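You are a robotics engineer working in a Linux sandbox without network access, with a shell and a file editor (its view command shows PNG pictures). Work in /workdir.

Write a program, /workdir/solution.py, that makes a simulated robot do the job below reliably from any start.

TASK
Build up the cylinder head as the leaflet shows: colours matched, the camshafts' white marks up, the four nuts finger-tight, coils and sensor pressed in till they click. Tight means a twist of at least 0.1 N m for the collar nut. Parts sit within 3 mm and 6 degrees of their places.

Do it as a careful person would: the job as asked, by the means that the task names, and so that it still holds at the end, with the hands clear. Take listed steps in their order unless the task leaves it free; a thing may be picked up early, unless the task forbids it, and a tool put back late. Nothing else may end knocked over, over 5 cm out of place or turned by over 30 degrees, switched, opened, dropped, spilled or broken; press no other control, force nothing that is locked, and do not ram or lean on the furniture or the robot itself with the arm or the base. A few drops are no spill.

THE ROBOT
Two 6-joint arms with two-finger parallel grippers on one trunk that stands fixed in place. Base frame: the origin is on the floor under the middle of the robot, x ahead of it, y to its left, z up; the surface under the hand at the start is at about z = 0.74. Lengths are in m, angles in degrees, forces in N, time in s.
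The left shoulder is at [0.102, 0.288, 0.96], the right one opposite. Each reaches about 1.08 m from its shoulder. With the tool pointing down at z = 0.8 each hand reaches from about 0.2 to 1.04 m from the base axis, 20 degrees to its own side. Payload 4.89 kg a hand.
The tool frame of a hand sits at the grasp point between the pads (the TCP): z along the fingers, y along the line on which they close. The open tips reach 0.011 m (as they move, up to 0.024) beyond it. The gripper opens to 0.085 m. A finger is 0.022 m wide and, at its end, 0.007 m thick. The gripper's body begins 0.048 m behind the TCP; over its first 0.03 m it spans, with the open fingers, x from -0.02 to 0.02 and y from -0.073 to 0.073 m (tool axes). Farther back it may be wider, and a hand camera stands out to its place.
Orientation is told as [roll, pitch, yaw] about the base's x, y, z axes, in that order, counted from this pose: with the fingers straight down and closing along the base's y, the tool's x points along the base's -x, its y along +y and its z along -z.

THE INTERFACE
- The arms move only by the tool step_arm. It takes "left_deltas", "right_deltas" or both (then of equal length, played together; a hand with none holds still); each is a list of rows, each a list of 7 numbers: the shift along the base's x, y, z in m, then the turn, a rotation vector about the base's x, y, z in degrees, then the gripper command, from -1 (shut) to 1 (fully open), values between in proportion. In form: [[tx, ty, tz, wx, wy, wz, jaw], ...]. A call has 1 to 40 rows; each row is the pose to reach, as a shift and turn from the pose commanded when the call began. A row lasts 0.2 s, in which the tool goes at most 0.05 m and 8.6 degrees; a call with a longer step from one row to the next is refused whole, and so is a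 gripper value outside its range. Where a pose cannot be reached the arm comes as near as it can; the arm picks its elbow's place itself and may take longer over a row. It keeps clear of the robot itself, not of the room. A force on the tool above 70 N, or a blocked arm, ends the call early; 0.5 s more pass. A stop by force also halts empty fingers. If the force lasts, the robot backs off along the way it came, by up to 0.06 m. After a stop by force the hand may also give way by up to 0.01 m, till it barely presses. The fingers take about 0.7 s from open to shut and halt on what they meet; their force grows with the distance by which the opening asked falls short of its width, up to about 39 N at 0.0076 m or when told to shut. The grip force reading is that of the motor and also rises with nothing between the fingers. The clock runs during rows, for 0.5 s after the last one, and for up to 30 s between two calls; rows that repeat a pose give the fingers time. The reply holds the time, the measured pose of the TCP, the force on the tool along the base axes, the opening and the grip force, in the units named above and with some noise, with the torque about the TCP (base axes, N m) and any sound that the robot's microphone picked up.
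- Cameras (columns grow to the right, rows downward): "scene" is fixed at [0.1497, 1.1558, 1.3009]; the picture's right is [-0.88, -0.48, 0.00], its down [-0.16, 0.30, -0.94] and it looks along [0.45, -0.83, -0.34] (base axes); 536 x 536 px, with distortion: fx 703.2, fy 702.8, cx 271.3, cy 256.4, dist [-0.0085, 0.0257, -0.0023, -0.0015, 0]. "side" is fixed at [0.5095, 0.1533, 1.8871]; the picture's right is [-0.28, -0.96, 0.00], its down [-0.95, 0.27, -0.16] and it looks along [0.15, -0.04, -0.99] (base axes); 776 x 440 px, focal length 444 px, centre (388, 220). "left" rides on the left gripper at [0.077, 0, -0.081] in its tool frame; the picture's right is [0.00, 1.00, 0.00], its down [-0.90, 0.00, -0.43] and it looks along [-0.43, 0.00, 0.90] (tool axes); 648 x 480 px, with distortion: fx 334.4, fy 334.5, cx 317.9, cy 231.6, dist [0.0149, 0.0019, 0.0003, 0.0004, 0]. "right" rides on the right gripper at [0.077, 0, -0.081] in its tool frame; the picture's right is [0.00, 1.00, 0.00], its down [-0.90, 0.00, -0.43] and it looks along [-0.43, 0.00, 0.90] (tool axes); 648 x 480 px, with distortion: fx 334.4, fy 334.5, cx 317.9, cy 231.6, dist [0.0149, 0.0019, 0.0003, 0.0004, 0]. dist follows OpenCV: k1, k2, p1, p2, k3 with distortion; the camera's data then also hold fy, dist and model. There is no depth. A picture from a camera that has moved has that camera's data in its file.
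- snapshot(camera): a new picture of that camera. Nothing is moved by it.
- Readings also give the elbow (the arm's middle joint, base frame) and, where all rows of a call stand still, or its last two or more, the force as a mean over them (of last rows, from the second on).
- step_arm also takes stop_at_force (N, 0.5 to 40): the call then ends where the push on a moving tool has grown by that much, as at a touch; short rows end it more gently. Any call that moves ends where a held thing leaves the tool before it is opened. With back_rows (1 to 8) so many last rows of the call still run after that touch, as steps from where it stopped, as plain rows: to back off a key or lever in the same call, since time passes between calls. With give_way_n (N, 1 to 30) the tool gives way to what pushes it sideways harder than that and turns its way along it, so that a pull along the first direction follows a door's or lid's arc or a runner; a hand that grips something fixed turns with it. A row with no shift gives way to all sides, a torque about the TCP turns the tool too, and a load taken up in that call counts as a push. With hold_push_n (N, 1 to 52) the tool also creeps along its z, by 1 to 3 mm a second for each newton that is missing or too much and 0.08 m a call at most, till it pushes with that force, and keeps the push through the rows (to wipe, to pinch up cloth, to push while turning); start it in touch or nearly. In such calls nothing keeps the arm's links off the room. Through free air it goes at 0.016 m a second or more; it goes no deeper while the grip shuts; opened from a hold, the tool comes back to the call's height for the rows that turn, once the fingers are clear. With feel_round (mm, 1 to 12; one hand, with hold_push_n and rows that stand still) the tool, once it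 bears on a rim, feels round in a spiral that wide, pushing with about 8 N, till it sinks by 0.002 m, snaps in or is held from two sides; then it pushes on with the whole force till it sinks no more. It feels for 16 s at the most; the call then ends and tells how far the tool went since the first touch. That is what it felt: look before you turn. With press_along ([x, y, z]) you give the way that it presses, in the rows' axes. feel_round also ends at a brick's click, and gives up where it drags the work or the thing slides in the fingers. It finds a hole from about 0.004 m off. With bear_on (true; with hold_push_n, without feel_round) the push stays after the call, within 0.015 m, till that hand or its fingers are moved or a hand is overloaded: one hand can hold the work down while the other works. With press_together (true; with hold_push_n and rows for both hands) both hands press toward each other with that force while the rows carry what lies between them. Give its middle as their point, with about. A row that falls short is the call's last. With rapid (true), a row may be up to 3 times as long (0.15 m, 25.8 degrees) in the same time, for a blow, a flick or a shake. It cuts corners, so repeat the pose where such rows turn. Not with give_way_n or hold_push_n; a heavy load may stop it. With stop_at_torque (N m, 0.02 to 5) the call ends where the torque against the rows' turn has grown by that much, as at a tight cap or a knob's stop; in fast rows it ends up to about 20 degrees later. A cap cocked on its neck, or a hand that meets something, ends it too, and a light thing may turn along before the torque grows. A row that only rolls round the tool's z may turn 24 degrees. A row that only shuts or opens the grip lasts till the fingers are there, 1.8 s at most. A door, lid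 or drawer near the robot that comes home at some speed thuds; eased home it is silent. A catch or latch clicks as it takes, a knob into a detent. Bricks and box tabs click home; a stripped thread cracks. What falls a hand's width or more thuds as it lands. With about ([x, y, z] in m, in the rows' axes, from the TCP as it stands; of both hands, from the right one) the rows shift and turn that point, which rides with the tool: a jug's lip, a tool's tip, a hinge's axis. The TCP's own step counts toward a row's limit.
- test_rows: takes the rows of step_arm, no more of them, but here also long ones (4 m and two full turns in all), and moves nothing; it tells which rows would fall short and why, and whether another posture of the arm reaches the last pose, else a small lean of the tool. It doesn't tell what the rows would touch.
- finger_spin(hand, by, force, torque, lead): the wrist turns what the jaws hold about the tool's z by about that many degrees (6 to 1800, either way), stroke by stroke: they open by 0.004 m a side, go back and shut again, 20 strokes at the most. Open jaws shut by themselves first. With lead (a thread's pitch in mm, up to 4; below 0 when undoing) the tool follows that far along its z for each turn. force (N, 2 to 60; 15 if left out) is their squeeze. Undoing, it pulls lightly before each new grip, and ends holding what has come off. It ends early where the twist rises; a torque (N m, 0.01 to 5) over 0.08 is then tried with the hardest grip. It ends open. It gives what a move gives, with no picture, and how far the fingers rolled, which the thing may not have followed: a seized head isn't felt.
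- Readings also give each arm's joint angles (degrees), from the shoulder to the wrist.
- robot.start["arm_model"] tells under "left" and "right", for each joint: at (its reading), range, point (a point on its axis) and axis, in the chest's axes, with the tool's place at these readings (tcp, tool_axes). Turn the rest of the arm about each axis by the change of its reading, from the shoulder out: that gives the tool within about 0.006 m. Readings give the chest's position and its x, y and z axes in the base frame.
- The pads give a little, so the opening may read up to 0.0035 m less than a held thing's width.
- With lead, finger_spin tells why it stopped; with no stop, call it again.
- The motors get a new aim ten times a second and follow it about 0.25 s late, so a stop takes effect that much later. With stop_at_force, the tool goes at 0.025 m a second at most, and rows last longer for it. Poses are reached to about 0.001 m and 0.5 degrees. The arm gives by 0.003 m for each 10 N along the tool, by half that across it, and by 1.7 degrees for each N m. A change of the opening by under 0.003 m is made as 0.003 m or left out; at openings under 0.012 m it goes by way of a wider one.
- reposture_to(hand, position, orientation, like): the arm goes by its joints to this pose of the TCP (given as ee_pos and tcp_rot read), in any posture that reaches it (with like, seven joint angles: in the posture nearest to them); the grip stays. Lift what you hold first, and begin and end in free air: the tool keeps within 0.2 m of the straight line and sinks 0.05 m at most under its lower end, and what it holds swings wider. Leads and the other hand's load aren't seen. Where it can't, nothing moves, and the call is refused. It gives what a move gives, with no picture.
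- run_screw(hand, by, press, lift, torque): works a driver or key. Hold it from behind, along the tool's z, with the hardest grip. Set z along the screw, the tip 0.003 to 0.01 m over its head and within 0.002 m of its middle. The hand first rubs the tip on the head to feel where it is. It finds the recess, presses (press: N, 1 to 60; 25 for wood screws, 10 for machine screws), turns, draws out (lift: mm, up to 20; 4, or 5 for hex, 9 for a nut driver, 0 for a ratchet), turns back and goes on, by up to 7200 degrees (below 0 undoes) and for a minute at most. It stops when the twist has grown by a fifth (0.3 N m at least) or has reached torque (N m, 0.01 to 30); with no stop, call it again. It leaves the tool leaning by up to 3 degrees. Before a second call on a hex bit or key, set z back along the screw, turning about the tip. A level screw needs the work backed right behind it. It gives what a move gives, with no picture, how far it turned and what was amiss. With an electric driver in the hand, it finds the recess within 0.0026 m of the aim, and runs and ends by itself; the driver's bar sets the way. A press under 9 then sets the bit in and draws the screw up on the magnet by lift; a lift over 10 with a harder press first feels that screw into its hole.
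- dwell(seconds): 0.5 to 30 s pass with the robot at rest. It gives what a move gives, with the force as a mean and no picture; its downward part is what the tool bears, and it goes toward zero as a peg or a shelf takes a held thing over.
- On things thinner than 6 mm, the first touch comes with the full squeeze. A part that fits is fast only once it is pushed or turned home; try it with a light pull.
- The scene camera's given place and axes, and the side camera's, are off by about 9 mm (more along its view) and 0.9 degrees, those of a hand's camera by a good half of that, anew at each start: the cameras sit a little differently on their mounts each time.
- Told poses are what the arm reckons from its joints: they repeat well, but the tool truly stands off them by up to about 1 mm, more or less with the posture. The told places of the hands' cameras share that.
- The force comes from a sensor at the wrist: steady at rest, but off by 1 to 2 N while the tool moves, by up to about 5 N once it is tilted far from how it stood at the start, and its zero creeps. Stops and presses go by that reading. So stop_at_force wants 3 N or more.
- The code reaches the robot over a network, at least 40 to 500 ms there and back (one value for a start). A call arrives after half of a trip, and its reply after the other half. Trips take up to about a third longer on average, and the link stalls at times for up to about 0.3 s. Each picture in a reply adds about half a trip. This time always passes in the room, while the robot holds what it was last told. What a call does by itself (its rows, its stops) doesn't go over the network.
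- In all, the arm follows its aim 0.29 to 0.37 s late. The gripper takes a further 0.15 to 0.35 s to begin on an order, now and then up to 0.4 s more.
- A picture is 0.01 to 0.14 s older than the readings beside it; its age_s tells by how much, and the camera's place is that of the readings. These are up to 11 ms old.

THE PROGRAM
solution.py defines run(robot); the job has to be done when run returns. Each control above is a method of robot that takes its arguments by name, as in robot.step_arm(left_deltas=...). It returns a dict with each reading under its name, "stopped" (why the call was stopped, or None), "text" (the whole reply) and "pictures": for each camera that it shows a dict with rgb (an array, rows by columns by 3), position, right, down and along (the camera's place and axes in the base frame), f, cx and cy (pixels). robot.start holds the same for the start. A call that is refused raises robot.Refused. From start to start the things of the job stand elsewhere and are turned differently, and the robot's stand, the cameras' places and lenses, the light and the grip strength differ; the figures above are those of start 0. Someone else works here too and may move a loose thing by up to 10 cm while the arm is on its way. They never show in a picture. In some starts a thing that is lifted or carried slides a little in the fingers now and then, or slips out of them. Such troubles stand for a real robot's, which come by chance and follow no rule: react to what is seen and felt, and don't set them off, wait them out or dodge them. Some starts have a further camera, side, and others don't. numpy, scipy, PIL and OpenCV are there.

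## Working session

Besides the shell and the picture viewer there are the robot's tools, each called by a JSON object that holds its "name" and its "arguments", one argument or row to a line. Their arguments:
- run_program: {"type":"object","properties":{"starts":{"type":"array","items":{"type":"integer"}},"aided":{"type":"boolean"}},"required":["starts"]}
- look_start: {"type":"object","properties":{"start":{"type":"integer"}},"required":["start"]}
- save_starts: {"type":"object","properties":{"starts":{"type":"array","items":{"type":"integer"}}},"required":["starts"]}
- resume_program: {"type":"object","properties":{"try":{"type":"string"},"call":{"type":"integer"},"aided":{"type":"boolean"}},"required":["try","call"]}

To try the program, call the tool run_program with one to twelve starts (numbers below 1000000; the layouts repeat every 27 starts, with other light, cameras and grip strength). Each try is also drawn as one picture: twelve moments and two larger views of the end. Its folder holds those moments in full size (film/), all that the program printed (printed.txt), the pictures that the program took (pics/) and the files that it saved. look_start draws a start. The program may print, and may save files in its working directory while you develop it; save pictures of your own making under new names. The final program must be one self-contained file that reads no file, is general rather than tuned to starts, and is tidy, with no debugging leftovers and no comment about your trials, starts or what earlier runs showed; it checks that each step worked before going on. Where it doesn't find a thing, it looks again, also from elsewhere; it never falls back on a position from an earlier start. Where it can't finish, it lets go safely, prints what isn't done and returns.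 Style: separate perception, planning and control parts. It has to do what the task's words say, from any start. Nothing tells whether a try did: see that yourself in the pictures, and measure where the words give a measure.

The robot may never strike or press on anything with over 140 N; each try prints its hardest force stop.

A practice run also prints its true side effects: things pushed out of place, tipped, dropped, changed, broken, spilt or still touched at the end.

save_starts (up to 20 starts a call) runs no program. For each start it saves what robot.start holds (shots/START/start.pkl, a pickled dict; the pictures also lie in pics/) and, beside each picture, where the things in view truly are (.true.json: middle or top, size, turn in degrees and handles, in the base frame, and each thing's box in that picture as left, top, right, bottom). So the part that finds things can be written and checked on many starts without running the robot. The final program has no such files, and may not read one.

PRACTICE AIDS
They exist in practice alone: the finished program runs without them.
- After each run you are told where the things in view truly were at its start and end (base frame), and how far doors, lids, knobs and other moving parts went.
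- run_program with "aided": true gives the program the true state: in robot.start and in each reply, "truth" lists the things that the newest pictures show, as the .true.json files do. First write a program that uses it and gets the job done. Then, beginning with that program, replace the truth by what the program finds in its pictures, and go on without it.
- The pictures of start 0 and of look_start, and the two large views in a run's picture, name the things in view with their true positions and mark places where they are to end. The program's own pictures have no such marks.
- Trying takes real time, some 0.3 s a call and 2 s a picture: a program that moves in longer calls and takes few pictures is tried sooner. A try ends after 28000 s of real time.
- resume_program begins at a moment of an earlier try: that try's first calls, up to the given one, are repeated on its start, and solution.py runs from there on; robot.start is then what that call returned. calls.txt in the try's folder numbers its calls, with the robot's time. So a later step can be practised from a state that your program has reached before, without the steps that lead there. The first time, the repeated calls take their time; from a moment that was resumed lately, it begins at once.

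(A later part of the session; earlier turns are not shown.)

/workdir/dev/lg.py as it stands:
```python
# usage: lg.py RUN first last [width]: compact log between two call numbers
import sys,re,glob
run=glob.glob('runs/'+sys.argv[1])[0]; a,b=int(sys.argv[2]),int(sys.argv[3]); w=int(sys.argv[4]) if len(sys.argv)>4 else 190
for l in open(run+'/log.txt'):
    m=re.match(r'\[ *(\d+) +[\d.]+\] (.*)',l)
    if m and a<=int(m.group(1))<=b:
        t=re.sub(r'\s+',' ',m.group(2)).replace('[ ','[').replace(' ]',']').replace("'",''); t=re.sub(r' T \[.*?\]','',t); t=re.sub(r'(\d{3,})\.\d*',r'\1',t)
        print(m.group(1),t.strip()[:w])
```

```bash
cd /workdir; python3 dev/sum.py -v 021_start147 | grep -E "nut 4|coil 2" | fold -w 250 | cut -c1-250 | head -60; echo; python3 dev/lg.py 021_start147 790 830 200
```

```text
 #nut 4: <376> SLIP <376> TROUBLE the left arm did not get to its pose (stopped in row 15 (left hand): the held thing left the tool; the commanded pose is n <376> DROPPED nut [699 -113 874] <385> CANDIDATE nut [674 -112 747] [-0.02 0.01 1.] 0.88 <389
> FOUND nut [674 -112 747] [-0.02 -0.01 1.] 0.86 stage 0 <389> TROUBLE a nut was not where it had been <391> SHOVE nut [674 -112 747] [-2.31 -67 0.] left 0.0 30 <405> CANDIDATE nut [683 -135 746] [-0.01 -0.01 1.] 0.9 <409> FOUND nut [683 -135 746] [-
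0.02 -0. 1.] 0.88 stage 0 <409> TROUBLE a nut was not where it had been <412> == nut 4 right cost 3.6 final False lean 24 24 to [0. 0. 1.] <415> TROUBLE no free way <419> == nut 4 left cost 3.8 final False lean 24 24 to [0. 0. 1.] <422> TROUBLE no fr
ee way <426> == nut 4 left cost 4.6 final False lean 24 24 to [0. 0. 1.] <431> MISSED False 0.0189 0.014400000000000001 <434> TROUBLE no free way <443> CANDIDATE nut [683 -135 747] [-0.02 0.01 1.] 0.84 <447> FOUND nut [683 -135 747] [-0.01 0.01 1.] 0
.93 stage 0 <447> TROUBLE a nut was not where it had been <450> == nut 4 right cost 4.1 final False lean 25 24 to [0. 0. 1.] <455> MISSED False 0.0192 0.014400000000000001 <464> CANDIDATE nut [683 -135 747] [0.02 0.01 1.] 0.78 <468> FOUND nut [683 -1
35 747] [0.02 -0.01 1.] 0.91 stage 0 <468> TROUBLE a nut was not where it had been <470> == nut 4 right cost 5.1 final False lean 25 24 to [0. 0. 1.] <473> TROUBLE no free way <477> == nut 4 left cost 5.4 final False lean 25 24 to [0. 0. 1.] <480> TR
OUBLE no free way <484> == nut 4 left cost 5.9 final False lean 25 24 to [0. 0. 1.] <489> MISSED False 0.0178 0.014400000000000001 <492> TROUBLE no free way <501> CANDIDATE nut [683 -135 746] [-0.01 0.04 1.] 0.85 <506> FOUND nut [683 -135 747] [-0. 0
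.04 1.] 0.91 stage 0 <506> TROUBLE a nut was not where it had been <510> == nut 4 right cost 6.0 final False lean 26 24 to [0. 0. 1.] <515> MISSED False 0.0185 0.014400000000000001 <524> CANDIDATE nut [683 -135 747] [0.02 0.01 1.] 0.84 <528> FOUND nu
t [683 -135 747] [0. -0. 1.] 0.89 stage 0 <528> TROUBLE a nut was not where it had been <531> == nut 4 right cost 6.5 final False lean 24 24 to [0. 0. 1.] <534> TROUBLE no free way <538> == nut 4 left cost 6.9 final False lean 24 24 to [0. 0. 1.] <54
0> TROUBLE no free way <543> == nut 4 left cost 7.3 final False lean 24 24 to [0. 0. 1.] <545> TROUBLE no free way <549> == nut 4 right cost 7.3 final False lean 24 24 to [0. 0. 1.] <554> MISSED False 0.0189 0.014400000000000001 <563> CANDIDATE nut [
683 -135 747] [-0.04 -0. 1.] 0.86 <567> FOUND nut [683 -135 747] [-0.02 0. 1.] 0.88 stage 0 <567> TROUBLE a nut was not where it had been <571> == nut 4 left cost 8.6 final False lean 46 46 to [0. 0. 1.] <573> TROUBLE no free way <576> == nut 4 right
 cost 8.5 final False lean 46 46 to [0. 0. 1.] <578> TROUBLE no free way <583> == nut 4 left cost 8.9 final False lean 46 46 to [0. 0. 1.] <590> SLIP <590> TROUBLE the left arm did not get to its pose (stopped in row 17 (left hand): the held thing le
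ft the tool; the commanded pose is n <590> DROPPED nut [654 -141 759] <601> CANDIDATE nut [654 -175 748] [-0.01 0.01 -1.] 0.9 <605> FOUND nut [654 -175 747] [-0.02 0. -1.] 0.87 stage 0 <605> TROUBLE a nut was not where it had been <610> == nut 4 left
 cost 10 final False lean 46 37 to [0.99 0. -0.14] <618> SLID [-0.22 0.55 0.65 -0.35 -1.44 0.93] <627> == nut 4 left cost 8.2 final False lean 18 55 to [0.42 0. 0.91] <646> CANDIDATE nut [660 247 746] [-0.03 0.01 1.] 0.89 <650> FOUND nut [660 247 746
] [-0.02 -0.02 1.] 0.92 stage 0 <650> TROUBLE a nut was not where it had been <668> spun 2151 twist 2436
 #coil 2: <792> == 2 right cost 2.0 final False lean 15 3 to [-1. -0. 0.06] <798> ODD: no low way <799> SLIP <799> TROUBLE the right arm did not get to its pose (stopped in row 34 (right hand): the held thing left the tool; the commanded pose is <799
> DROPPED [654 184 903] <800>  w 0.0 29 heard: thud, thud, thud <809> CANDIDATE [686 50 849] [-0.84 -0. 0.55] 0.34 <815> CANDIDATE [705 -4.5 816] [-1. -0. 0.09] 0.35 <815> CANDIDATE [760 44 849] [1. -0. -0.03] 0.28 <841> CANDIDATE [753 -149 759] [-0.
99 -0. 0.11] 0.29 <841> CANDIDATE [765 -70 827] [0.01 -0.01 1.] 0.28 <863> CANDIDATE [765 -70 823] [-0.01 -0.05 1.] 0.29 <863> CANDIDATE [765 -70 827] [0.01 -0.01 1.] 0.28 <863> TROUBLE a can't be found <871> CANDIDATE [792 132 759] [-0.97 0.01 0.25]
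 0.34 <881> CANDIDATE [765 -70 828] [0.01 -0.03 1.] 0.28 <881> CANDIDATE [765 -70 828] [0.01 -0.03 1.] 0.28 <901> CANDIDATE [748 87 803] [-1. -0.05 -0.07] 0.33 <901> CANDIDATE [763 -70 830] [-0.02 -0.01 1.] 0.32 <923> CANDIDATE [748 87 803] [-1. -0.0
5 -0.07] 0.33 <923> CANDIDATE [763 -70 830] [-0.02 -0.01 1.] 0.32 <923> TROUBLE a can't be found <930> CANDIDATE [741 -54 845] [-0.99 -0. 0.15] 0.31 <940> CANDIDATE [706 -2.45 812] [1. -0. -0.06] 0.3 <940> CANDIDATE [765 -71 828] [0.01 -0.02 1.] 0.28
 <962> CANDIDATE [763 -70 830] [-0.02 -0. 1.] 0.31 <962> CANDIDATE [765 -71 829] [-0.02 -0.02 1.] 0.31 <983> CANDIDATE [763 -70 830] [-0.02 -0. 1.] 0.31 <983> CANDIDATE [765 -71 829] [-0.02 -0.02 1.] 0.31 <983> TROUBLE a can't be found <983> TROUBLE 
the 2 could not be fitted: a can't be found <> if not globals().get('_DROPS'): return _fill(self, seat) <> raise Trouble(f"the {seat.name} could not be fitted: {last}") <> <run_path>.Trouble: the 2 could not be fitted: a can't be found <984> real tim
e 3098 cpu 815

790 . r 1 [328 -688 1179] [0.1 -0.2 -45.] F [-1.8 -1. -0.6] w 85.1 0.0
791 . r 26 [813 -407 842] [-5.9 12.5 19.2] F [-1.1 -0.7 0.2] w 85.1 0.0
792 . look right 193
792 track coil 1 0.83 124 [-0.16 0.21 -0.14 0.09 -0.33 -0.1]
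792 inspected coil [786 -428 753] [1. -0. 0.05]
792 == coil 2 right cost 2.0 final False lean 15 3 to [-1. -0. 0.06]
793 . r 1 [813 -407 842] [-5.9 12.5 19.2] F [-1.3 -0.6 0.] w 46.5 0.1
794 . r 5 [815 -410 814] [-15.1 -3. 14.6] F [-2.7 -0.1 -1.3] w 46.5 0.0
795 . look right 194
795 track coil 1 0.77 121 [-0.37 -0.2 0.45 -0.08 0.31 -0.35]
795 track coil 2 0.76 246 [0.22 0.08 -0.28 0.11 -0.45 0.2]
795 last look [-0.17 0.01 0.04]
796 . r 8 {stop_at_force: 5} [817 -415 773] [-15.1 -3. 14.6] F [-2. -0.6 -0.1] w 46.5 0.1
797 . r 1 [817 -415 773] [-14.9 -3.2 14.6] F [-2.2 -0.8 -0.3] w 29.7 36.6
798 . r 5 {stop_at_force: 30} [817 -415 785] [-14.9 -3.2 14.6] F [-2.2 0.1 -2.2] w 29.7 37.2
798 ODD: no low way
799 . r 34 [621 185 924] [0.1 -3.7 -179] F [-1.6 -1.1 -0.4] w 0.0 29.5 heard: thud | stopped in row 34 (right hand): the held thing left the tool; the commanded pose is now the measured one
799 TROUBLE the right arm did not get to its pose (stopped in row 34 (right hand): the held thing left the tool; the commanded pose is now the measured one)
799 DROPPED coil [654 184 903]
800 . r 5 [621 185 974] [0. -3.6 180] F [-1.5 -1.3 -0.5] w 0.0 29.7 heard: thud, thud, thud
801 . r 28 [403 -464 1127] [0.2 1. 12.7] F [-2. -1.1 -0.1] w 0.0 30.0
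802 . r 10 [328 -688 1179] [0.1 0. -45.1] F [-1.3 -0.9 -0.4] w 0.0 30.1
803 . l 1 [329 688 1179] [0. 0.1 45.] F [-0.7 -1.1 -0.1] w 85.1 0.0
804 . l 19 [681 157 955] [6. 12.8 -19.4] F [-0.9 -0.7 -1.] w 85.1 0.1
805 . look left 195
806 . l 9 [651 268 939] [-28.1 -0.1 0.] F [-1.9 -1.1 2.8] w 85.1 0.1
807 . look left 196
808 . l 11 [593 128 939] [25.8 -11.5 -22.7] F [-0.5 -1.5 -2.] w 85.1 0.1
809 . look left 197
809 CANDIDATE coil [686 50.1 849] [-0.84 -0. 0.55] 0.34
810 . l 17 [741 235 1091] [-13.8 -2.6 -99.8] F [-1.1 -1.6 -0.2] w 85.1 0.0
811 . look left 198
812 . l 16 [760 130 1084] [-10. -9.7 -178] F [-0.7 -1.2 -1.] w 85.1 0.1
813 . look left 199
814 . l 10 [548 12.3 1036] [-39.3 16.7 154] F [0.5 -1.1 -2.9] w 85.1 0.1
815 . look left 200
815 CANDIDATE coil [705 -4.5 816] [-1. -0. 0.09] 0.35
815 CANDIDATE coil [760 44.41 849] [1. -0. -0.03] 0.28
816 . l 29 [395 482 1136] [12.3 -3.5 -30.] F [-0.6 -1.7 -0.6] w 85.1 0.0
817 . l 13 [329 688 1180] [-0.2 0.2 45.] F [-1. -1.6 -0.4] w 85.1 0.0
818 . r 1 [328 -688 1179] [0. 0. -45.] F [-2.4 -1.9 -0.2] w 85.1 0.0
819 . r 17 [698 -249 1067] [5. 13.2 20.6] F [-2.2 -1.8 0.4] w 85.1 0.1
820 . look right 201
821 . r 19 [894 -229 1066] [-3.7 13.5 119] F [-2.5 -0.4 0.1] w 85.1 0.0
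822 . look right 202
823 . r 9 [951 -410 1049] [-14. -2.4 80.2] F [-2.1 -0.6 -1.2] w 85.1 0.0
824 . look right 203
825 . r 19 [947 -51.7 1054] [0. 27.8 180] F [-2.2 0.7 -1.5] w 85.1 0.0
826 . look right 204
827 . r 29 [483 -529 1147] [-1.3 -6.9 11.4] F [-1.4 -0.8 -1.2] w 85.1 0.0
828 . r 10 [328 -688 1179] [0.3 -0.2 -45.2] F [-2. -0.8 -0.6] w 85.1 0.1
829 . l 22 [979 340 1052] [12.5 25.3 162] F [-2.2 -1.1 2.] w 85.1 0.1
830 . look left 205
```

```bash
cd /workdir; cat src/56_grasps.py
```

```text
# ======================================================================================
# PLANNING: grasps and moves
# ======================================================================================

def grasp(point, pitch, width, cost, lead=0.0, aside=0.0, frame=np.eye(3)):
    """A way to hold a part: the tool's pose in the part's frame, the part's width there and a cost.

    The pads close along the frame's y, and the fingers point along its -z, turned by pitch about y.
    The fingertips reach lead mm beyond the point, and the point lies aside mm off their middle.
    """
    R = frame @ turn(EY, pitch) @ TOOL_DOWN
    return pose(np.array(point) * MM + R @ [aside * MM, 0, lead * MM - fingertip(width * MM)], R), width * MM, cost


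def upright_grasps(width, lows, pitches):
    """Grasps of a round part from above, with the fingertips' lower corners at these heights and costs."""
    return [grasp((0, 0, low + (11 - abs(aside)) * abs(np.sin(np.radians(pitch)))), pitch, width,
                  cost + (pitch / 22) ** 2, aside=aside)
            for low, cost in lows for pitch in pitches for aside in [np.clip(pitch / 6, -6, 6)]]


class Handling:
    """How a kind of part is held and fitted.

    spins are the turns about its z that leave it as it is, and skews the angles by which the pads may
    meet it askew. stages are poses in which it may be put down on the way to its seat, the nearest to
    that first; from some it tips over. It is looked at in the hand at pauses mm above its entry, enters
    its seat from entry mm above, under a push in N, and is in once it stands less than stand mm above.
    A move that costs more than fair is better made by way of a stage.
    """

    def __init__(self, grasps, spins, stages, entry, stand, fair, skews=(0,), release=6.0, push=6.0, pauses=(8,)):
        holds, widths, costs = zip(*grasps)
        self.holds, self.widths, self.costs = np.array(holds), np.array(widths), np.array(costs)
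        self.spins, self.skews = pose(R=turn(EZ, np.array(spins, float))), np.array(skews, float)
        self.stages, self.entry, self.stand = stages, entry * MM, stand * MM
        self.fair, self.release, self.push, self.pauses = fair, release * MM, push, np.array(pauses) * MM


ALL_ROUND = range(0, 360, 15)
SIDEWAYS = turn(EY, 90)


def tappet_handling(kind, width):
    grasps = upright_grasps(width, [(16.3, 0.0), (8, 0.3)], both_ways([0, 12, 24, 36, 46]))
    grasps += [grasp((0, 0, 17), pitch, width, 2.5, aside=aside) for pitch in both_ways([0, 6]) for aside in (-7, 0, 7)]
    grasps += [grasp((0, 0, 12), pitch, width, 3.0 + 1 / lead, lead) for pitch in both_ways(range(45, 181, 15)) for lead in (1.5, 6)]
    grasps += [grasp((0, 0, 12), 0, 24, 4.0, lead, frame=turn(EX, way)) for way in (-90, 90) for lead in (-4, 4)]
    grasps += [grasp((0, 0, 7.7), 180, width, 3.0)]
    return Handling(grasps, ALL_ROUND, kind.rests, 15, 6, 2.8, both_ways([0, 10, 20]), push=8.0)


def camshaft_handling(kind):
    grasps = [grasp((0, 0, along), pitch, 18.4,
                    min(abs(roll) / 30, 2) ** 2 + abs(roll) / 300 + (pitch / 14) ** 2 + (8 - lead) / 6 + abs(along) / 6, lead,
                    frame=turn(EZ, roll) @ SIDEWAYS @ turn(EZ, flip))
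              for roll in both_ways([0, 5, 10, 16, 24, 34, 46, *range(60, 181, 15)]) for flip in (0, 180)
              for pitch in both_ways([0, 5, 15] if abs(roll) < 65 else [0, 10]) for lead in (7, 4.5)
              for along in both_ways([0, 6] if pitch == 0 and lead == 7 else [0])]
    rolls = sorted(both_ways(range(25, 180, 25)), key=abs)
    stages = kind.rests[:2] + [rest @ pose(R=turn(EZ, roll)) for rest in kind.rests[:2] for roll in rolls]
    return Handling(grasps, [0], stages, 10, 4, 4.0, release=3.5, push=8.0)


def bridge_handling():
    grasps = [grasp((0, along, low + 11 * abs(np.sin(np.radians(pitch)))), pitch, 20,
                    (pitch / 22) ** 2 + abs(along) / 25 + (along / 40) ** 4 + low / 15, frame=turn(EZ, 90))
              for pitch in both_ways([0, 12, 24, 36]) for along in both_ways([0, 22, 45, 60]) for low in (13.2, 8, 4)]
    grasps += [grasp((0, along, 10), pitch, 20, 5 + abs(along) / 25, 3 - abs(pitch) / 15, frame=turn(EY, roll) @ turn(EZ, 90))
               for roll in (0, 90, 180, 270) for pitch in both_ways([0, 20, 40, 50]) for along in both_ways([0, 16, 56])]
    grasps += [grasp((0, along, 10), 0, 20, 7 + abs(along) / 25, -3.5, frame=turn(EY, roll) @ turn(EZ, 90))
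               for roll in (90, 180, 270) for along in both_ways([0, 12])]
    stages = [resting(0), resting(6.4, 50), resting(10, 0), resting(20.5, -40), resting(20, -90)]
    return Handling(grasps, [0, 180], stages, STUD_TOP - WALL_TOP, 5, 3.6, both_ways([0, 8, 16, 24, 32]), release=4.5)


def nut_handling():
    grasps = upright_grasps(14.4, [(5, 0.0)], both_ways([0, 2, 4, 6, 12, 24, 36, 46, 56]))
    grasps += [grasp((0, 0, 9), pitch, 14.4, 6.0, lead, 5 * np.sign(pitch)) for pitch in both_ways([68, 80, 92, 104]) for lead in (1, 4)]
    grasps += [grasp((0, 0, 2), pitch, 17.4, 7.0, lead) for pitch in both_ways(range(90, 181, 15)) for lead in (2, 5)]
    stages = [resting(0), resting(8, 65), resting(11, 55), resting(12, -8), resting(17, -28), resting(14, -90)]
    return Handling(grasps, ALL_ROUND, stages, 9.5, 8.7, 3.0, both_ways([0, 12]), push=4.0)


def stem_handling(kind, width, start, middle, entry, stem, along_stem, pauses):
    """For a part that lies on the bench and goes upright into a hole."""
    grasps = [grasp((0, 0, start), pitch, width, (pitch / 40) ** 2) for pitch in both_ways([0, 15, 30, 37, 45, 52])]
    grasps += [grasp((0, 0, middle), pitch, width, 1.0, 5) for pitch in both_ways([65, 78, 90, 102, 115, 128])]
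    grasps += [grasp((0, 0, z), pitch, stem, 4.0 + 1 / lead, lead)
               for z in along_stem for pitch in both_ways([65, 90, 115, 135]) for lead in (2, 4)]
    return Handling(grasps, ALL_ROUND, [kind.rests[0], kind.rests[2]], entry, 6, 4.8, both_ways([0, 12, 24]), pauses=pauses)


HANDLING = {TAPPETS["blue"]: tappet_handling(TAPPETS["blue"], 28), TAPPETS["red"]: tappet_handling(TAPPETS["red"], 25),
            **{kind: camshaft_handling(kind) for kind in CAMSHAFTS.values()}, BRIDGE: bridge_handling(), NUT: nut_handling(),
            SENSOR: stem_handling(SENSOR, 23.6, 24.5, 29, 20, 14, (6,), (8,)),
            COIL: stem_handling(COIL, 30, 78, 85, 29, 19.5, (12, 28, 45, 62), (52, 8))}
ROLLING_GRASPS = [grasp((0, 0, z), pitch, width, cost + (pitch / 14) ** 2, 5, frame=SIDEWAYS @ turn(EZ, flip))
                  for z, width, cost, pitches in ((0, 18.4, 0.0, [0, 10, 20]), (114, 52, 1.0, [0]))
                  for pitch in both_ways(pitches) for flip in (0, 180)]
DRAGGING_HOLDS = np.array([grasp((0, 0, z), pitch, 18.4, 0.0, 5, frame=turn(EZ, roll) @ SIDEWAYS @ turn(EZ, flip))[0]
                           for z in (-93, 0, 92.6) for pitch in both_ways([0, 15, 30]) for roll in range(0, 360, 12) for flip in (0, 180)])


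class Move:
    """A planned transfer of a part by one arm. It is taken at a tool pose, and then held at hold in its own frame.

    A final move ends in the part's seat.
    """

    def __init__(self, arm, cost, hold, width, take, opening, goal, final):
        self.arm, self.cost, self.hold, self.width = arm, cost, hold, width
        self.take, self.opening, self.goal, self.final = take, opening, goal, final


def drawn_back(poses, height, slanting=18 * MM):
    """Tool poses this much higher. The first stretch lies in the plane of the pads, so that they slide off a part."""
    across, slanting = poses[..., :3, 1], min(height, slanting)
    return shifted(poses, slanting * unit(EZ - across[..., 2:] * across) + (height - slanting) * EZ)


def rate(arm, poses, opening, obstacles, rise, slanting=0.0):
    """The costs of coming down to these tool poses from this much higher; infinite where it can't be done."""
    planner, body = arm.planner, hand_body(round(opening, 3))
    costs = np.full(len(poses), np.inf)
    lean = angle_between(poses[:, :3, 2], -EZ)
    keep = np.flatnonzero((lean < 66) & planner.reaches(poses, 3 * MM) & planner.reaches(shifted(poses, rise * EZ), MM))
    room = np.full(len(poses), 4 * MM)
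    for height in np.unique([0.0, 0.008, 0.018, 0.032, 0.05, max(rise, 0.05)]):
        if len(keep):
            path = planner.drawn_in(drawn_back(poses[keep], height, slanting), 2 * MM)
            room[keep] = np.minimum(room[keep], planner.clearance(path, body, obstacles, 4 * MM))
            keep = keep[room[keep] > -1.2 * MM]
    joints, spare, _ = arm.kinematics.solve(poses[keep])
    costs[keep] = (lean[keep] / 50 + (1 - room[keep] / (4 * MM)) / 2 + np.maximum(-room[keep], 0) / MM
                   + np.maximum(0.04 - spare, 0) / 0.06 + np.maximum(6 * MM - spare, 0) / MM + np.maximum(spare - 0.54, 0) / 0.05
                   + np.abs(joints[:, 5]) / 400 + np.maximum(np.abs(joints[:, 5]) - 150, 0) / 40)
    return costs + arm.misgivings(poses, 0.012)


class Choices:
    """The cheapest tool pose for each way to hold a part that lies at T, worked out when first asked for."""

    def __init__(self, arm, kind, T, obstacles, taking, seated=False):
        self.arm, self.handling, self.T, self.obstacles = arm, HANDLING[kind], T, obstacles
        self.kind, self.taking, self.seated, self.known = kind, taking, seated, {}
        self.own = moved(kind.solids, T)

    def __getitem__(self, style):
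        if style not in self.known:
            self.known[style] = self.taken(style) if self.taking else self.left(style)
        return self.known[style]

    def taken(self, style):
        handling, width = self.handling, self.handling.widths[style]
        pads = pose((fingertip(width) - 4 * MM) * EZ)
        skews = pads @ pose(R=turn(EX, handling.skews)) @ inverse(pads)
        poses = self.T @ np.repeat(handling.spins, len(skews), axis=0) @ handling.holds[style] @ np.tile(skews, (len(handling.spins), 1, 1))
        extra = np.tile((handling.skews / 9) ** 2, len(handling.spins))
        options = []
        for gap, cost in ((16 * MM, 0.0), (9 * MM, 0.6), (5 * MM, 2.0)):
            costs = rate(self.arm, poses, width + gap, self.obstacles + self.own, 0.02, 18 * MM) + extra + cost
            best = np.argmin(costs)
            options.append((costs[best], poses[best], width + gap))
            if costs[best] < 1.0 + cost:
                break
        return min(options, key=lambda option: option[0])

    def left(self, style):
        handling, hold = self.handling, self.handling.holds[style]
        poses = self.T @ handling.spins @ hold
        rise = handling.entry + 0.012 if self.seated else 0.02
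        costs = rate(self.arm, poses, handling.widths[style] + handling.release, self.obstacles, rise)
        costs += self.seated * (angle_between(poses[:, :3, 2], -EZ) / 50) ** 2
        if self.seated and self.kind is NUT:
            lean = angle_between(hold[:3, 2], -EZ)
            costs += np.abs(self.arm.kinematics.solve(poses)[0][:, 5]) / 100 + (lean / 4 if lean < 7 else np.inf)
        best = np.argmin(costs)
        return costs[best], self.T @ handling.spins[best]


def cheapest_move(picks, drops, limit=np.inf):
    """The cheapest transfer between two sets of choices of one arm, or None."""
    handling, best = picks.handling, None
    for style in np.argsort(handling.costs, kind="stable"):
        cost = handling.costs[style]
        if cost >= limit:
            break
        if cost + picks.known.get(style, [0])[0] < limit and cost + drops[style][0] < limit \
                and cost + drops[style][0] + picks[style][0] < limit:
            limit = cost + drops[style][0] + picks[style][0]
            _, take, opening = picks[style]
            best = Move(picks.arm, limit, handling.holds[style], handling.widths[style], take, opening, drops[style][1], drops.seated)
    return best


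def surroundings(scene, arms, arm, *without):
    """What an arm has to keep clear of while the other one is parked."""
    return scene.obstacles(*without) + [solid for other in arms if other is not arm for solid in other.solids(other.parking)]


def plan_reach(scene, arms, thing, poses, opening, extra=0.0):
    """The arm and the one of these tool poses at a part in the head that suit best; or None."""
    options = [(rate(arm, poses, opening, surroundings(scene, arms, arm, thing), 0.02) + extra + 0.3 * i, arm)
               for i, arm in enumerate(arms)]
    costs, arm = min(options, key=lambda option: option[0].min())
    return (arm, poses[np.argmin(costs)]) if np.isfinite(costs.min()) else None


def plan_press(scene, arms, thing):
    """The arm and its tool pose with the shut fingertips on top of a part that sits home; or None."""
    top = place(scene.head @ thing.seat.pose, thing.kind.skin[:, 2].max() * EZ)
    turns = orientations((0, 6, 12), 15)
    poses = pose(top - fingertip(0.0) * turns[:, :, 2], turns)
    return plan_reach(scene, arms, thing, poses, 0.0, angle_between(turns[:, :, 2], -EZ) / 4)


def plan_spin(scene, arms, thing):
    """The arm and its tool pose with the open fingers round a nut that stands on its stud; or None."""
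    handling = HANDLING[NUT]
    holds = (handling.spins[:, None] @ handling.holds[handling.costs < 0.1]).reshape(-1, 4, 4)
    poses = pose(place(scene.head, thing.seat.pose[:3, 3]) * [1, 1, 0] + thing.pose[2, 3] * EZ) @ holds
    return plan_reach(scene, arms, thing, poses, 0.024, angle_between(poses[:, :3, 2], -EZ) / 4)


def plan_roll(scene, arms, thing):
    """The arm, its opening and its tool poses in a stroke that rolls a seated camshaft towards marks up; or None."""
    roll = signed_angle(thing.pose[:3, 0], EZ, thing.pose[:3, 2])
    leans, best, least = np.arange(-45.0, 46.0, 3.0), None, np.inf
    for limit, arm, (hold, width, cost) in product((40, 20, 10), arms, ROLLING_GRASPS):
        stroke = np.linspace(0, np.clip(roll, -limit, limit), int(min(abs(roll), limit) / 4) + 2)
        poses = thing.pose @ pose(R=turn(EZ, roll + np.add.outer(leans, stroke).ravel())) @ hold
        cost += abs(roll / stroke[-1]) + 0.3 * arms.index(arm)
        if cost < least:
            costs = rate(arm, poses, width + 5 * MM, surroundings(scene, arms, arm, thing), 0.02, 18 * MM)
            costs = cost + costs.reshape(len(leans), -1).max(1)
            if costs.min() < least:
                best, least = (arm, width + 5 * MM, np.split(poses, len(leans))[np.argmin(costs)]), costs.min()
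    return best


def easily_taken(scene, arms, thing, T):
    """Whether a hand would have ample room to take a part that lay at T."""
    handling = HANDLING[thing.kind]
    for arm, width in product(arms, np.unique(handling.widths)):
        poses = (T @ handling.spins[::2, None] @ handling.holds[handling.widths == width]).reshape(-1, 4, 4)
        obstacles = surroundings(scene, arms, arm, thing) + moved(thing.kind.solids, T)
        if rate(arm, poses, width + 16 * MM, obstacles, 0.02, 18 * MM).min() < 1.8:
            return True
    return False


def sliding_ways(scene, thing):
    """The level shifts by which a part can slide, with their costs. The more room it has at the end, the better."""
    skin, solids = place(thing.pose, thing.kind.skin), scene.solids(thing)
    lengths, ways = np.arange(0.0, 0.25, 0.01), []
    for way in turn(EZ, heading(thing.pose[:3, :3] @ thing.kind.axis) + np.arange(0, 360, 15)) @ EX:
        tracks = skin + lengths[:, None, None] * way
        room = np.min([solid.distance(tracks).min(1) for solid in solids], axis=0)
        inside = scene.to_edge(tracks).min(1)
        free = np.logical_and.accumulate((room > min(room[0], 0.0) - 3 * MM) & (inside > min(inside[0] - 2 * MM, 0.04)))
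        costs = lengths / 0.05 + np.maximum(0.025 - room, 0.0) / 0.006
        ways += [(costs[i], lengths[i] * way) for i in np.flatnonzero(free)[2::2]]
    return sorted(ways, key=lambda option: option[0])


def pushing_poses(thing, way):
    """Tool poses with the shut fingertips behind a part that is to go this way, and their costs."""
    skin, turns = place(thing.pose, thing.kind.skin) - thing.middle, orientations((0, 15, 30, 45), 30)
    aside = np.cross(EZ, way)
    rear = skin[np.abs(skin @ aside) < 9 * MM]
    rear = rear[rear @ way < np.min(rear @ way) + 8 * MM]
    heights = np.linspace(rear[:, 2].min() + 3 * MM, rear[:, 2].max() - 4 * MM, 3)
    tips = thing.middle + (grid([np.min(rear @ way) / MM - 15], [-7, 0, 7], heights / MM) * MM) @ np.array([way, aside, EZ])
    poses = pose(tips[:, None] - fingertip(0.0) * turns[:, :, 2], turns).reshape(-1, 4, 4)
    return poses, np.repeat(np.abs((tips - thing.middle) @ aside) / 0.01 + (tips[:, 2] - tips[:, 2].min()) / 0.01, len(turns))


def plan_stroke(scene, arms, thing, shift):
    """The arm, its opening, its first tool pose and its shift that slide a part so far; or None.

    A camshaft is dragged by a grip if it can be, and all else is pushed with the shut fingers.
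    """
    means = [(0.0, *pushing_poses(thing, unit(shift)), shift + 8 * MM * unit(shift))]
    if thing.kind in CAMSHAFTS.values():
        means.insert(0, (28 * MM, thing.pose @ DRAGGING_HOLDS, 0.0, shift))
    for (opening, poses, extra, stroke), arm in product(means, arms):
        obstacles = surroundings(scene, arms, arm, thing)
        costs = extra + rate(arm, poses, opening, obstacles + thing.solids, 0.02, 18 * MM)
        for i in np.argsort(costs)[:min(30, np.isfinite(costs).sum())]:
            way = shifted(np.tile(poses[i], (12, 1, 1)), np.linspace(0, 1, 12)[:, None] * stroke)
            if np.isfinite(rate(arm, way, opening, obstacles, 0.02, 18 * MM)).all():
                return arm, opening, poses[i], stroke
    return None


def plan_shove(scene, arms, thing):
    """The stroke that slides a part to where it can be taken, or else to where it has most room; or None."""
    ways, cramped = [shift for _, shift in sliding_ways(scene, thing)], []
    for shift in ways:
        if len(cramped) < 40 and all(np.linalg.norm(shift - other) > 0.015 for other in cramped):
            plan = easily_taken(scene, arms, thing, shifted(thing.pose, shift)) and plan_stroke(scene, arms, thing, shift)
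            if plan:
                return plan
            cramped.append(shift)
    return next(filter(None, (plan_stroke(scene, arms, thing, shift) for shift in cramped)), None)


def plan_move(scene, arms, thing, seat):
    """The move that brings a part to its seat, or else to a place from which it gets there better; or None."""
    kind, handling = thing.kind, HANDLING[thing.kind]

    def choices(T, taking, seated=False):
        return {arm: Choices(arm, kind, T, surroundings(scene, arms, arm, thing), taking, seated) for arm in arms}

    def cheapest(sources, targets, limit):
        best = None
        for arm in arms:
            best = cheapest_move(sources[arm], targets[arm], best.cost - 0.3 if best else limit) or best
        return best

    picks, seats = choices(thing.pose, True), choices(scene.head @ seat.pose, False, True)
    direct = cheapest(picks, seats, np.inf)
    if direct and (direct.cost < handling.fair or thing.seat):
        return direct
    if not any(np.isfinite(picks[arm][style][0]) for style in range(len(handling.holds)) for arm in arms):
        return None
    best, total = None, direct.cost - 1.0 if direct else np.inf
    ready = sum(stage[2, :3] @ handling.stages[0][2, :3] > 0.99 for stage in handling.stages)
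    for T in (T for stage in handling.stages[:ready] for T in stopovers(scene, arms, thing, stage)):
        first = cheapest(picks, choices(T, False), np.inf)
        second = first and cheapest(choices(T, True), seats, total)
        if second and second.cost + first.cost / 5 < total:
            best, total = first, second.cost + first.cost / 5
            if second.cost < handling.fair - 1.0:
                break
    if best or direct:
        return best or direct
    for stage in handling.stages[ready:]:
        for T in stopovers(scene, arms, thing, stage, 2):
            first = cheapest(picks, choices(T, False), np.inf)
            if first:
                return first
    return None


def plan_put_down(scene, arms, arm, thing, hold, width):
    """A pose on the bench in which the arm can leave the part as it holds it; or None."""
    handling, obstacles = HANDLING[thing.kind], surroundings(scene, arms, arm, thing)
    for stage in handling.stages:
        for T in stopovers(scene, [arm], thing, stage):
            poses = T @ handling.spins
            costs = rate(arm, poses @ hold, width + handling.release, obstacles, 0.02)
            if np.isfinite(costs.min()):
                return poses[np.argmin(costs)]
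    return None


def stopovers(scene, arms, thing, rest, count=5):
    """Poses in which a part may be put down in this rest, the handiest first. A level camshaft goes into the cradle."""
    if thing.kind in CAMSHAFTS.values() and abs(rest[2, 2]) < 0.01:
        return cradle_places(scene, thing, rest)
    return bench_places(scene, arms, thing, rest, count)


def cradle_places(scene, thing, rest):
    for cradle, y, yaw in product(scene.loose(CRADLE), ROW_Y.values(), (0, 180)):
        T = cradle.pose @ pose(y * MM * EY, turn(EZ, yaw)) @ rest
        if min(solid.distance(place(T, thing.kind.skin)).min() for solid in scene.solids(thing, cradle)) > 5 * MM:
            yield T


def bench_places(scene, arms, thing, rest, count):
    kind, spots = thing.kind, scene.free_spots(0.035)
    if not len(spots):
        return
    reach = np.array([np.linalg.norm((spots - arm.kinematics.shoulder)[:, :2], axis=1) for arm in arms])
    solids = scene.solids(thing)
    room = np.min([solid.distance(spots + 0.01 * EZ) for solid in solids], axis=0)
    costs = np.abs(reach.max(0) - 0.6) / 0.15 - np.minimum(room, 0.09) / 0.03 - np.minimum(scene.to_edge(spots), 0.1) / 0.04
    for _ in range(count):
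        spot = spots[np.argmin(costs)]
        costs[np.linalg.norm(spots - spot, axis=1) < 0.08] += 10
        for yaw in [0] if abs(rest[2, 2]) > 0.999 and kind is not BRIDGE else range(0, 360, 45):
            T = pose(spot, turn(EZ, yaw)) @ pose(-place(rest, kind.middle) * [1, 1, 0]) @ rest
            points = place(T, kind.skin)
            if min(solid.distance(points).min() for solid in solids) > 0.015 and scene.to_edge(points).min() > 0.02:
                yield T
```

```bash
cd /workdir; cat src/20_things.py src/22_parts.py src/24_seats.py | grep -v '^$'
```

```text
# ======================================================================================
# THE THINGS: shapes in mm, each in a frame of its own
# ======================================================================================
# The head's frame lies in the middle of its deck, x towards the sprockets, y towards the inlet.
BENCH_LEVEL = 0.74
DECK_HEIGHT = 66.0
WALL_TOP, BOSS_TOP, STUD_TOP = 22.5, 28.0, 52.0
ROW_Y = {"blue": 36.0, "red": -36.0}
BORE_X = (-62.0, 62.0, -28.0, 28.0)
WELL_X = (-45.0, 45.0)
WALL_X = (-90.0, 90.0)
STUD_Y = (60.0, -60.0)
LABEL_Y = 62.0
THREAD_PITCH = 1.25 * MM
CUE = {"blue": BLUE, "red": RED}
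# The part of the bench that is searched and worked in, as limits along the head's x and y.
ZONE = np.array([(-560.0, 560.0), (-340.0, 440.0)])
def saddle_walls(foot, top, cue=ANY):
    """The two end walls of the head or of the cradle, with their slots for the camshafts."""
    solids, outlines = [], []
    for x in WALL_X:
        solids.append(box((x - 10, x + 10), (-73, 73), (foot, top - 9)))
        for y in ((-73.2, -45), (-27, 27), (45, 73.2)):
            solids.append(box((x - 10, x + 10), y, (top - 9, top)))
            outlines += rectangle((x - 9.9, x + 9.9), y, top, cue, 5.0)
    return solids, outlines
def head_model():
    solids, outlines = saddle_walls(0, WALL_TOP)
    solids += [box((-100, 100), (-73, 73), (-DECK_HEIGHT, -0.6)), box((-107, 107), (-82, 82), (-DECK_HEIGHT, -9)),
               box((-123, 123), (-62, 62), (-DECK_HEIGHT, 11 - DECK_HEIGHT)), rod(12.2, 0, BOSS_TOP)]
    solids += [bar((x, -89, -33), (x, 89, -33), 19) for x in WELL_X]
    solids += [rod(4, WALL_TOP, STUD_TOP, x, y) for x in WALL_X for y in STUD_Y]
    for colour, radius in (("blue", 14.45), ("red", 13.05)):
        middle = np.sign(ROW_Y[colour]) * LABEL_Y
        outlines += [Ring(radius, -0.5, DARK, x, ROW_Y[colour], 20) for x in BORE_X]
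        outlines += rectangle((-69.85, 69.85), (middle - 5.93, middle + 5.93), 0.5, CUE[colour], 3.5)
    outlines += [Ring(10.47, -0.5, DARK, x, count=20) for x in WELL_X]
    return Model(solids, outlines + [Ring(12.2, BOSS_TOP), Ring(8.05, BOSS_TOP - 0.2, DARK, count=16)])
HEAD = head_model()
DECK_SPOTS = np.array([(x, y, 0) for x in (-45, -8, 0, 8, 45) for y in (-50, -18, 18, 50)], float) * MM
FINGER_OPEN = 0.0853
def fingertip(opening):
    """How far the fingertips stand beyond the TCP at this opening."""
    return (np.sqrt(57.5 ** 2 - (opening / MM / 2 - 5.7) ** 2) - 33.0) * MM
def hand_solids(opening):
    """The hand in its tool frame: its fingertips, its linkages and its body."""
    half, tip = opening / MM / 2, fingertip(opening) / MM
    crank = np.arcsin(37 / 57.5) - np.arcsin((half - 5.7) / 57.5) - 0.117
    tips, links = [], []
    for side in (-1, 1):
        knuckle = (0, side * (30.6 + 31.7 * np.cos(crank)), -83.5 + 31.7 * np.sin(crank))
        tips += [box((-11, 11), (side * half, side * (half + 7)), (tip - 37.5, tip)),
                 box((-8.5, 8.5), (side * (half + 7), side * (half + 13.3)), (tip - 37.5, tip - 6))]
        links += [box((-14, 14), (side * (half + 1), side * (half + 20)), (tip - 50, tip - 37.5)),
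                  bar((0, side * (half + 25), tip - 44), knuckle, 15, 8),
                  bar((0, side * (half + 7.5), tip - 44), (0, side * 13, -77), 19, 6)]
    body = [box((-20, 20), (-26, 26), (-64, -48)), box((-20, 20), (-46, 46), (-102, -64)), rod(39, -200, -101),
            box((-57, -30), (-19, 19), (-122, -83)), bar((87, 0, -111), (76, 0, -87), 15, 16)]
    return tips, links, body
class Kind(Model):
    """A sort of loose thing.
    It is noticed by a blob of its tint, which lies about its mark. rests are the poses in which it may
    lie on a level top, the usual ones first, and spots tell which tints show where, to find its heading.
    A fit of its outlines is believed from the quality plausible on, if its tint fills at least this share of it.
    """
    def __init__(self, name, count, solids, outlines, tint, mark, rests, spots=(), usual=1, sway=0.5, axis=EZ,
                 plausible=0.45, share=0.0):
        super().__init__(solids, outlines)
        self.name, self.count, self.tint, self.mark = name, count, tint, np.array(mark) * MM
        self.rests, self.usual, self.sway, self.axis, self.plausible, self.share = rests, usual, sway, axis, plausible, share
        self.spots = [(tint, np.array(points, float) * MM, weight) for tint, points, weight in spots]
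        self.skin = np.concatenate([solid.skin(8 * MM) for solid in solids])
        self.middle = (self.skin.min(0) + self.skin.max(0)) / 2
        self.radius = np.linalg.norm(self.skin - self.middle, axis=1).max()
    def mistakable(self, T):
        """The poses in which the part fills about the same room as at T."""
        turns = turn(EY, [90, 180, 270] if self.axis is EY else [180])
        return T @ pose(self.middle) @ pose(R=turns) @ pose(-self.middle)
    def stays(self, T):
        """Whether the part stays as it is when it is let go at this pose on a level top."""
        return any(abs(angle_between(T[:3, 2], EZ) - angle_between(rest[:3, 2], EZ)) < 10 for rest in self.rests)
    def lies_as_usual(self, T):
        return any(abs(T[2, 2] - rest[2, 2]) < 0.3 for rest in self.rests[:self.usual])
def resting(height, pitch=90.0, axis=EY):
    """A pose on a level top, with the thing's z raised by pitch above the level and its x pointing up."""
    return pose(height * MM * EZ, turn(axis, pitch - 90))
def grid(xs, ys, zs):
    return np.stack(np.meshgrid(xs, ys, zs), -1).reshape(-1, 3)
def tappet(colour, radius, dot_radius):
    outlines = [Ring(radius - 0.3, 24), Ring(dot_radius, 24, CUE[colour], facing=1), Flanks(radius, 2, 22, step=3.0),
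                Ring(radius - 0.3, 0, facing=-1, least=-0.55)]
    return Kind(f"{colour} tappet", 4, [rod(radius, 0, 24)], outlines, colour, (0, 0, 24),
                [resting(0), resting(radius, 0), resting(24, -90)])
def camshaft(colour):
    solids = [rod(9.2, -15.2, 15.2), rod(8.3, -75, 75), rod(9.3, 79, 106.3), rod(9.3, -100.5, -79),
              rod(11.5, 75, 79), rod(11.5, -79, -75), rod(26.5, 106.3, 112.4)]
    outlines = [Flanks(9.2, -13, 13, CUE[colour]), Ring(9.3, -100.5, count=16)]
    outlines += [Ring(25, z, count=32) for z in (106.3, 112.4)]
    noses = []
    for way in (-1, 1):
        outlines += [Hoop(9.2, 15.2 * way, way, CUE[colour]), Hoop(11.5, 79 * way, way, count=16),
                     Flanks(9.3, 82 * way, 98 * way, step=3.0), Flanks(8.3, 37 * way, 53 * way, step=3.0)]
        for z in (28 * way, 62 * way):
            solids += [rod(12.5, z - 6, z + 6), rod(5.5, z - 6, z + 6, 10, 10 * way)]
            outlines += [Hoop(12.5, z + 6 * side, side, count=16) for side in (-1, 1)]
            noses += [Hoop(5.5, z + 6 * side, side, count=12, x=10, y=10 * way) for side in (-1, 1)]
            noses += [Flanks(5.5, z - 4.5, z + 4.5, x=10, y=10 * way)]
    shaft = grid([0], [0], [*range(-96, -18, 8), *range(20, 100, 8)])
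    kind = Kind(f"{colour} camshaft", 1, solids, outlines, colour, (0, 0, 0),
                [resting(32.3, 0), resting(18, 4.6), resting(43, 0)],
                [("grey", shaft, 1.0), ("grey", grid([0], [-20, -14, 14, 20], [109]), 0.3)], usual=3, sway=8.0, plausible=0.36)
    kind.marks = [Line((9.6, 2.6 * way, -14), (9.6, 2.6 * way, 14), -way * EY, CUE[colour], 1.5) for way in (-1, 1)]
    kind.marks += [Line((27.3, 2 * way, 106.3), (27.3, 2 * way, 112.4), way * EY, LIGHT, 1.0) for way in (-1, 1)]
    kind.noses = Model(solids, noses)
    return kind
def bridge():
    def edge(x, z, stretches):
        return [Line((x, a, z), (x, b, z), (x, 0, z - 10), step=5.0) for a, b in stretches]
    top, feet = [(-68, 68)], [(-70, -48), (-24, 24), (48, 70)]
    outlines = [Ring(4.1, z, DARK, 0, y, 12, facing) for y in STUD_Y for z, facing in ((20, 1), (0, -1))]
    underside = [Line((-8, y, 0), (8, y, 0), EY, step=1.0 if abs(y) < 70 else 3.0) for y in both_ways([26.5, 45.5, 71.3])]
    for way in (-1, 1):
        x = 9.85 * way
        outlines += edge(x, 20, top) + [Line((-7, 71.3 * way, 20), (7, 71.3 * way, 20), way * EY)]
        underside += edge(x, 0, feet)
        arches = [[(x, y + 9.5 * np.cos(a), 9.5 * np.sin(a)) for a in np.linspace(0, np.pi, 5)] for y in ROW_Y.values()]
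        side = [Line(a, b, EZ, step=1.5) for arch in arches for a, b in zip(arch, arch[1:])]
        outlines.append(Face(way * EX, side + edge(x, 0, feet)))
    spots = [("hole", [(0, -60, 20)], 0.4), ("grey", grid([-5, 5], range(-48, 49, 12), [20]), 1.0),
             ("bench", grid([-22, 22], range(-48, 49, 24), [20]), 0.3)]
    return Kind("bridge", 2, [box((-10, 10), (-73, 73), (0, 20))], outlines + [Face(-EZ, underside)], "hole", (0, 60, 20),
                [resting(0), resting(10, 0), resting(20, -90)], spots, axis=EY)
def nut():
    corners = [7.7 * turn(EZ, angle) @ EX + 14 * EZ for angle in range(0, 361, 60)]
    outlines = [Line(a, b, (a + b) * [1, 1, 0], step=1.9) for a, b in zip(corners, corners[1:])]
    outlines += [Ring(3.9, 14, DARK, count=16, facing=1), Ring(3.9, 0, DARK, count=16, facing=-1), Ring(8.7, 1.0)]
    return Kind("nut", 4, [rod(6.7, 2, 14), rod(8.7, 0, 2)], outlines, "brass", (0, 0, 8),
                [resting(0), resting(8.6, -8), resting(14, -90)], share=0.2)
def sensor():
    outlines = [Flanks(7, 4, 12), Flanks(11.8, 21, 37, GREEN), Ring(11.8, 20), Ring(11.8, 38), Ring(6.5, 44, count=16),
                Ring(5.6, 0, count=16), Hoop(7.3, 12.5, -1, RED, 16), Hoop(7.3, 15.5, 1, RED, 16)]
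    spots = [("bench", grid([0], [-3, 3], [3, 8, 13]), -1.0), ("green", grid([0], [-9, 9], [23, 29, 35]), 1.0)]
    return Kind("sensor", 1, [rod(7, 2, 20), rod(5.6, 0, 2), rod(11.8, 20, 38), rod(6.5, 38, 44)], outlines,
                "green", (0, 0, 29), [resting(12, 0), resting(0), resting(44, -90)], spots, sway=1.5, share=0.12)
def coil():
    outlines = [Flanks(9.8, 3, 18, RED), Ring(9.8, 0), Hoop(9.8, 21, 1, RED), Flanks(9.75, 24, 72, step=3.0),
                Flanks(15, 79, 92, step=3.0), Ring(15, 76.5), Ring(15, 94), Ring(7.5, 101, count=16)]
    return Kind("coil", 2, [rod(9.8, 0, 76.5), rod(15, 76.5, 94), rod(7.5, 94, 101)], outlines, "red", (0, 0, 10.5),
                [resting(10, 3.5), resting(0), resting(101, -90)],
                [("grey", grid([0], [-5, 5], range(27, 92, 8)), 1.0)], sway=2.0)
def block():
    outlines = rectangle((-88, 88), (-28, 28), 32, WOOD, 4.0)
    outlines += [Ring(radius, 32, DARK, x, count=16) for x, radius in ((-62, 10.9), (0, 10.9), (62, 7.6))]
    around = [*grid(range(-80, 81, 32), [-46, 46], [32]), *grid([-106, 106], [-18, 0, 18], [32])]
    spots = [("wood", grid(range(-80, 81, 32), [-20, 20], [32]), 1.0), ("bench", around, 1.0)]
    return Kind("block", 1, [box((-88, 88), (-28, 28), (0, 32))], outlines, "wood", (0, 0, 32), [resting(0)], spots)
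def cradle():
    solids, outlines = saddle_walls(0, 32, WOOD)
    outlines += rectangle((-78, 78), (-60, 60), 8, WOOD, 5.0)[:2]
    inside = [*grid(WALL_X, [-64, -14, 0, 14, 64], [32]), *grid(range(-66, 67, 33), [-10, 10], [8])]
    around = [*grid(range(-50, 51, 25), [-76, 76], [8]), *grid([-122, 122], [-70, 0, 70], [32])]
    return Kind("cradle", 1, solids + [box((-80, 80), (-60, 60), (0, 8))], outlines, "wood", (0, 0, 20), [resting(0)],
                [("wood", inside, 1.0), ("bench", around, 1.0)])
def leaflet():
    lean = pose(R=turn(EX, 60))
    corners = place(lean, [(-215, 0, 0), (215, 0, 0), (215, 306, 0), (-215, 306, 0)])
    outlines = [Line(a, b, np.cross(b - a, lean[:3, 2]), LIGHT, 8.0) for a, b in zip(corners, np.roll(corners, -1, 0))]
    rim = [*grid(range(-200, 201, 40), [9], [0]), *grid([-206, 206], range(30, 300, 40), [0])]
    around = [*grid(range(-200, 201, 40), [-18], [0]), *grid([-230, 230], range(30, 300, 40), [0])]
    solids = moved([box((-215, 215), (0, 306), (-6, 0))], lean) + [box((-215, 215), (153, 300), (0, 262))]
    return Kind("leaflet", 1, solids, outlines, "white", (0, 0, 0), [resting(0)],
                [("white", place(lean, rim), 1.0), ("white", place(lean, around), -1.0)])
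TAPPETS = {"blue": tappet("blue", 14.0, 8.2), "red": tappet("red", 12.5, 7.3)}
CAMSHAFTS = {colour: camshaft(colour) for colour in ROW_Y}
BRIDGE, NUT, SENSOR, COIL = bridge(), nut(), sensor(), coil()
BLOCK, CRADLE, LEAFLET = block(), cradle(), leaflet()
PARTS = [*TAPPETS.values(), *CAMSHAFTS.values(), BRIDGE, NUT, SENSOR, COIL]
class Seat:
    """A part's place in the head. Until it is finished, the part may stand proud by so many mm."""
    def __init__(self, name, kind, x, y, z, R=np.eye(3), proud=0.0):
        self.name, self.kind, self.pose, self.proud = name, kind, pose(np.array([x, y, z]) * MM, R), proud * MM
    def holds(self, T):
        """Whether a part at this pose in the head's frame is in the seat; its turn about its own z is left aside."""
        off = place(T, self.kind.middle) - place(self.pose, self.kind.middle)
        askew = self.kind is BRIDGE and abs(T[1, 0]) > 0.06
        return (np.linalg.norm(off[:2]) < 2.5 * MM and -3 * MM < off[2] < self.proud + 2.5 * MM and not askew
                and angle_between(T[:3, 2], self.pose[:3, 2]) < (4 if self.kind.radius > 0.07 else 12))
    def pockets(self, kind):
        """The poses in which a part may have fallen into this seat while it is empty."""
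        if kind is self.kind:
            return [T for rise in {0.0, self.proud} for top in [shifted(self.pose, rise * EZ)] for T in (top, *kind.mistakable(top))]
        return [pose([*self.pose[:2, 3], -20 * MM])] if kind is SENSOR and self.kind is COIL else []
def assembly_stages():
    """The seats in the leaflet's order, in the stages after which the work is looked over."""
    tappets = [Seat(f"{colour} tappet {i + 1}", TAPPETS[colour], x, ROW_Y[colour], -15)
               for colour in ROW_Y for i, x in enumerate(BORE_X)]
    shafts = [Seat(f"{colour} camshaft", CAMSHAFTS[colour], 0, ROW_Y[colour], WALL_TOP, np.array([EZ, -EY, EX]).T) for colour in ROW_Y]
    bridges = [Seat(f"bridge {i + 1}", BRIDGE, x, 0, WALL_TOP) for i, x in enumerate(WALL_X)]
    nuts = [Seat(f"nut {i + 1}", NUT, x, y, WALL_TOP + 20, proud=7.7) for i, (x, y) in enumerate(product(WALL_X, STUD_Y))]
    sensor = [Seat("sensor", SENSOR, 0, 0, BOSS_TOP - 20, proud=1.1)]
    coils = [Seat(f"coil {i + 1}", COIL, x, 0, -29, proud=1.1) for i, x in enumerate(WELL_X)]
    return [tappets, shafts + bridges, nuts + sensor + coils]
STAGES = assembly_stages()
SEATS = [seat for stage in STAGES for seat in stage]
```

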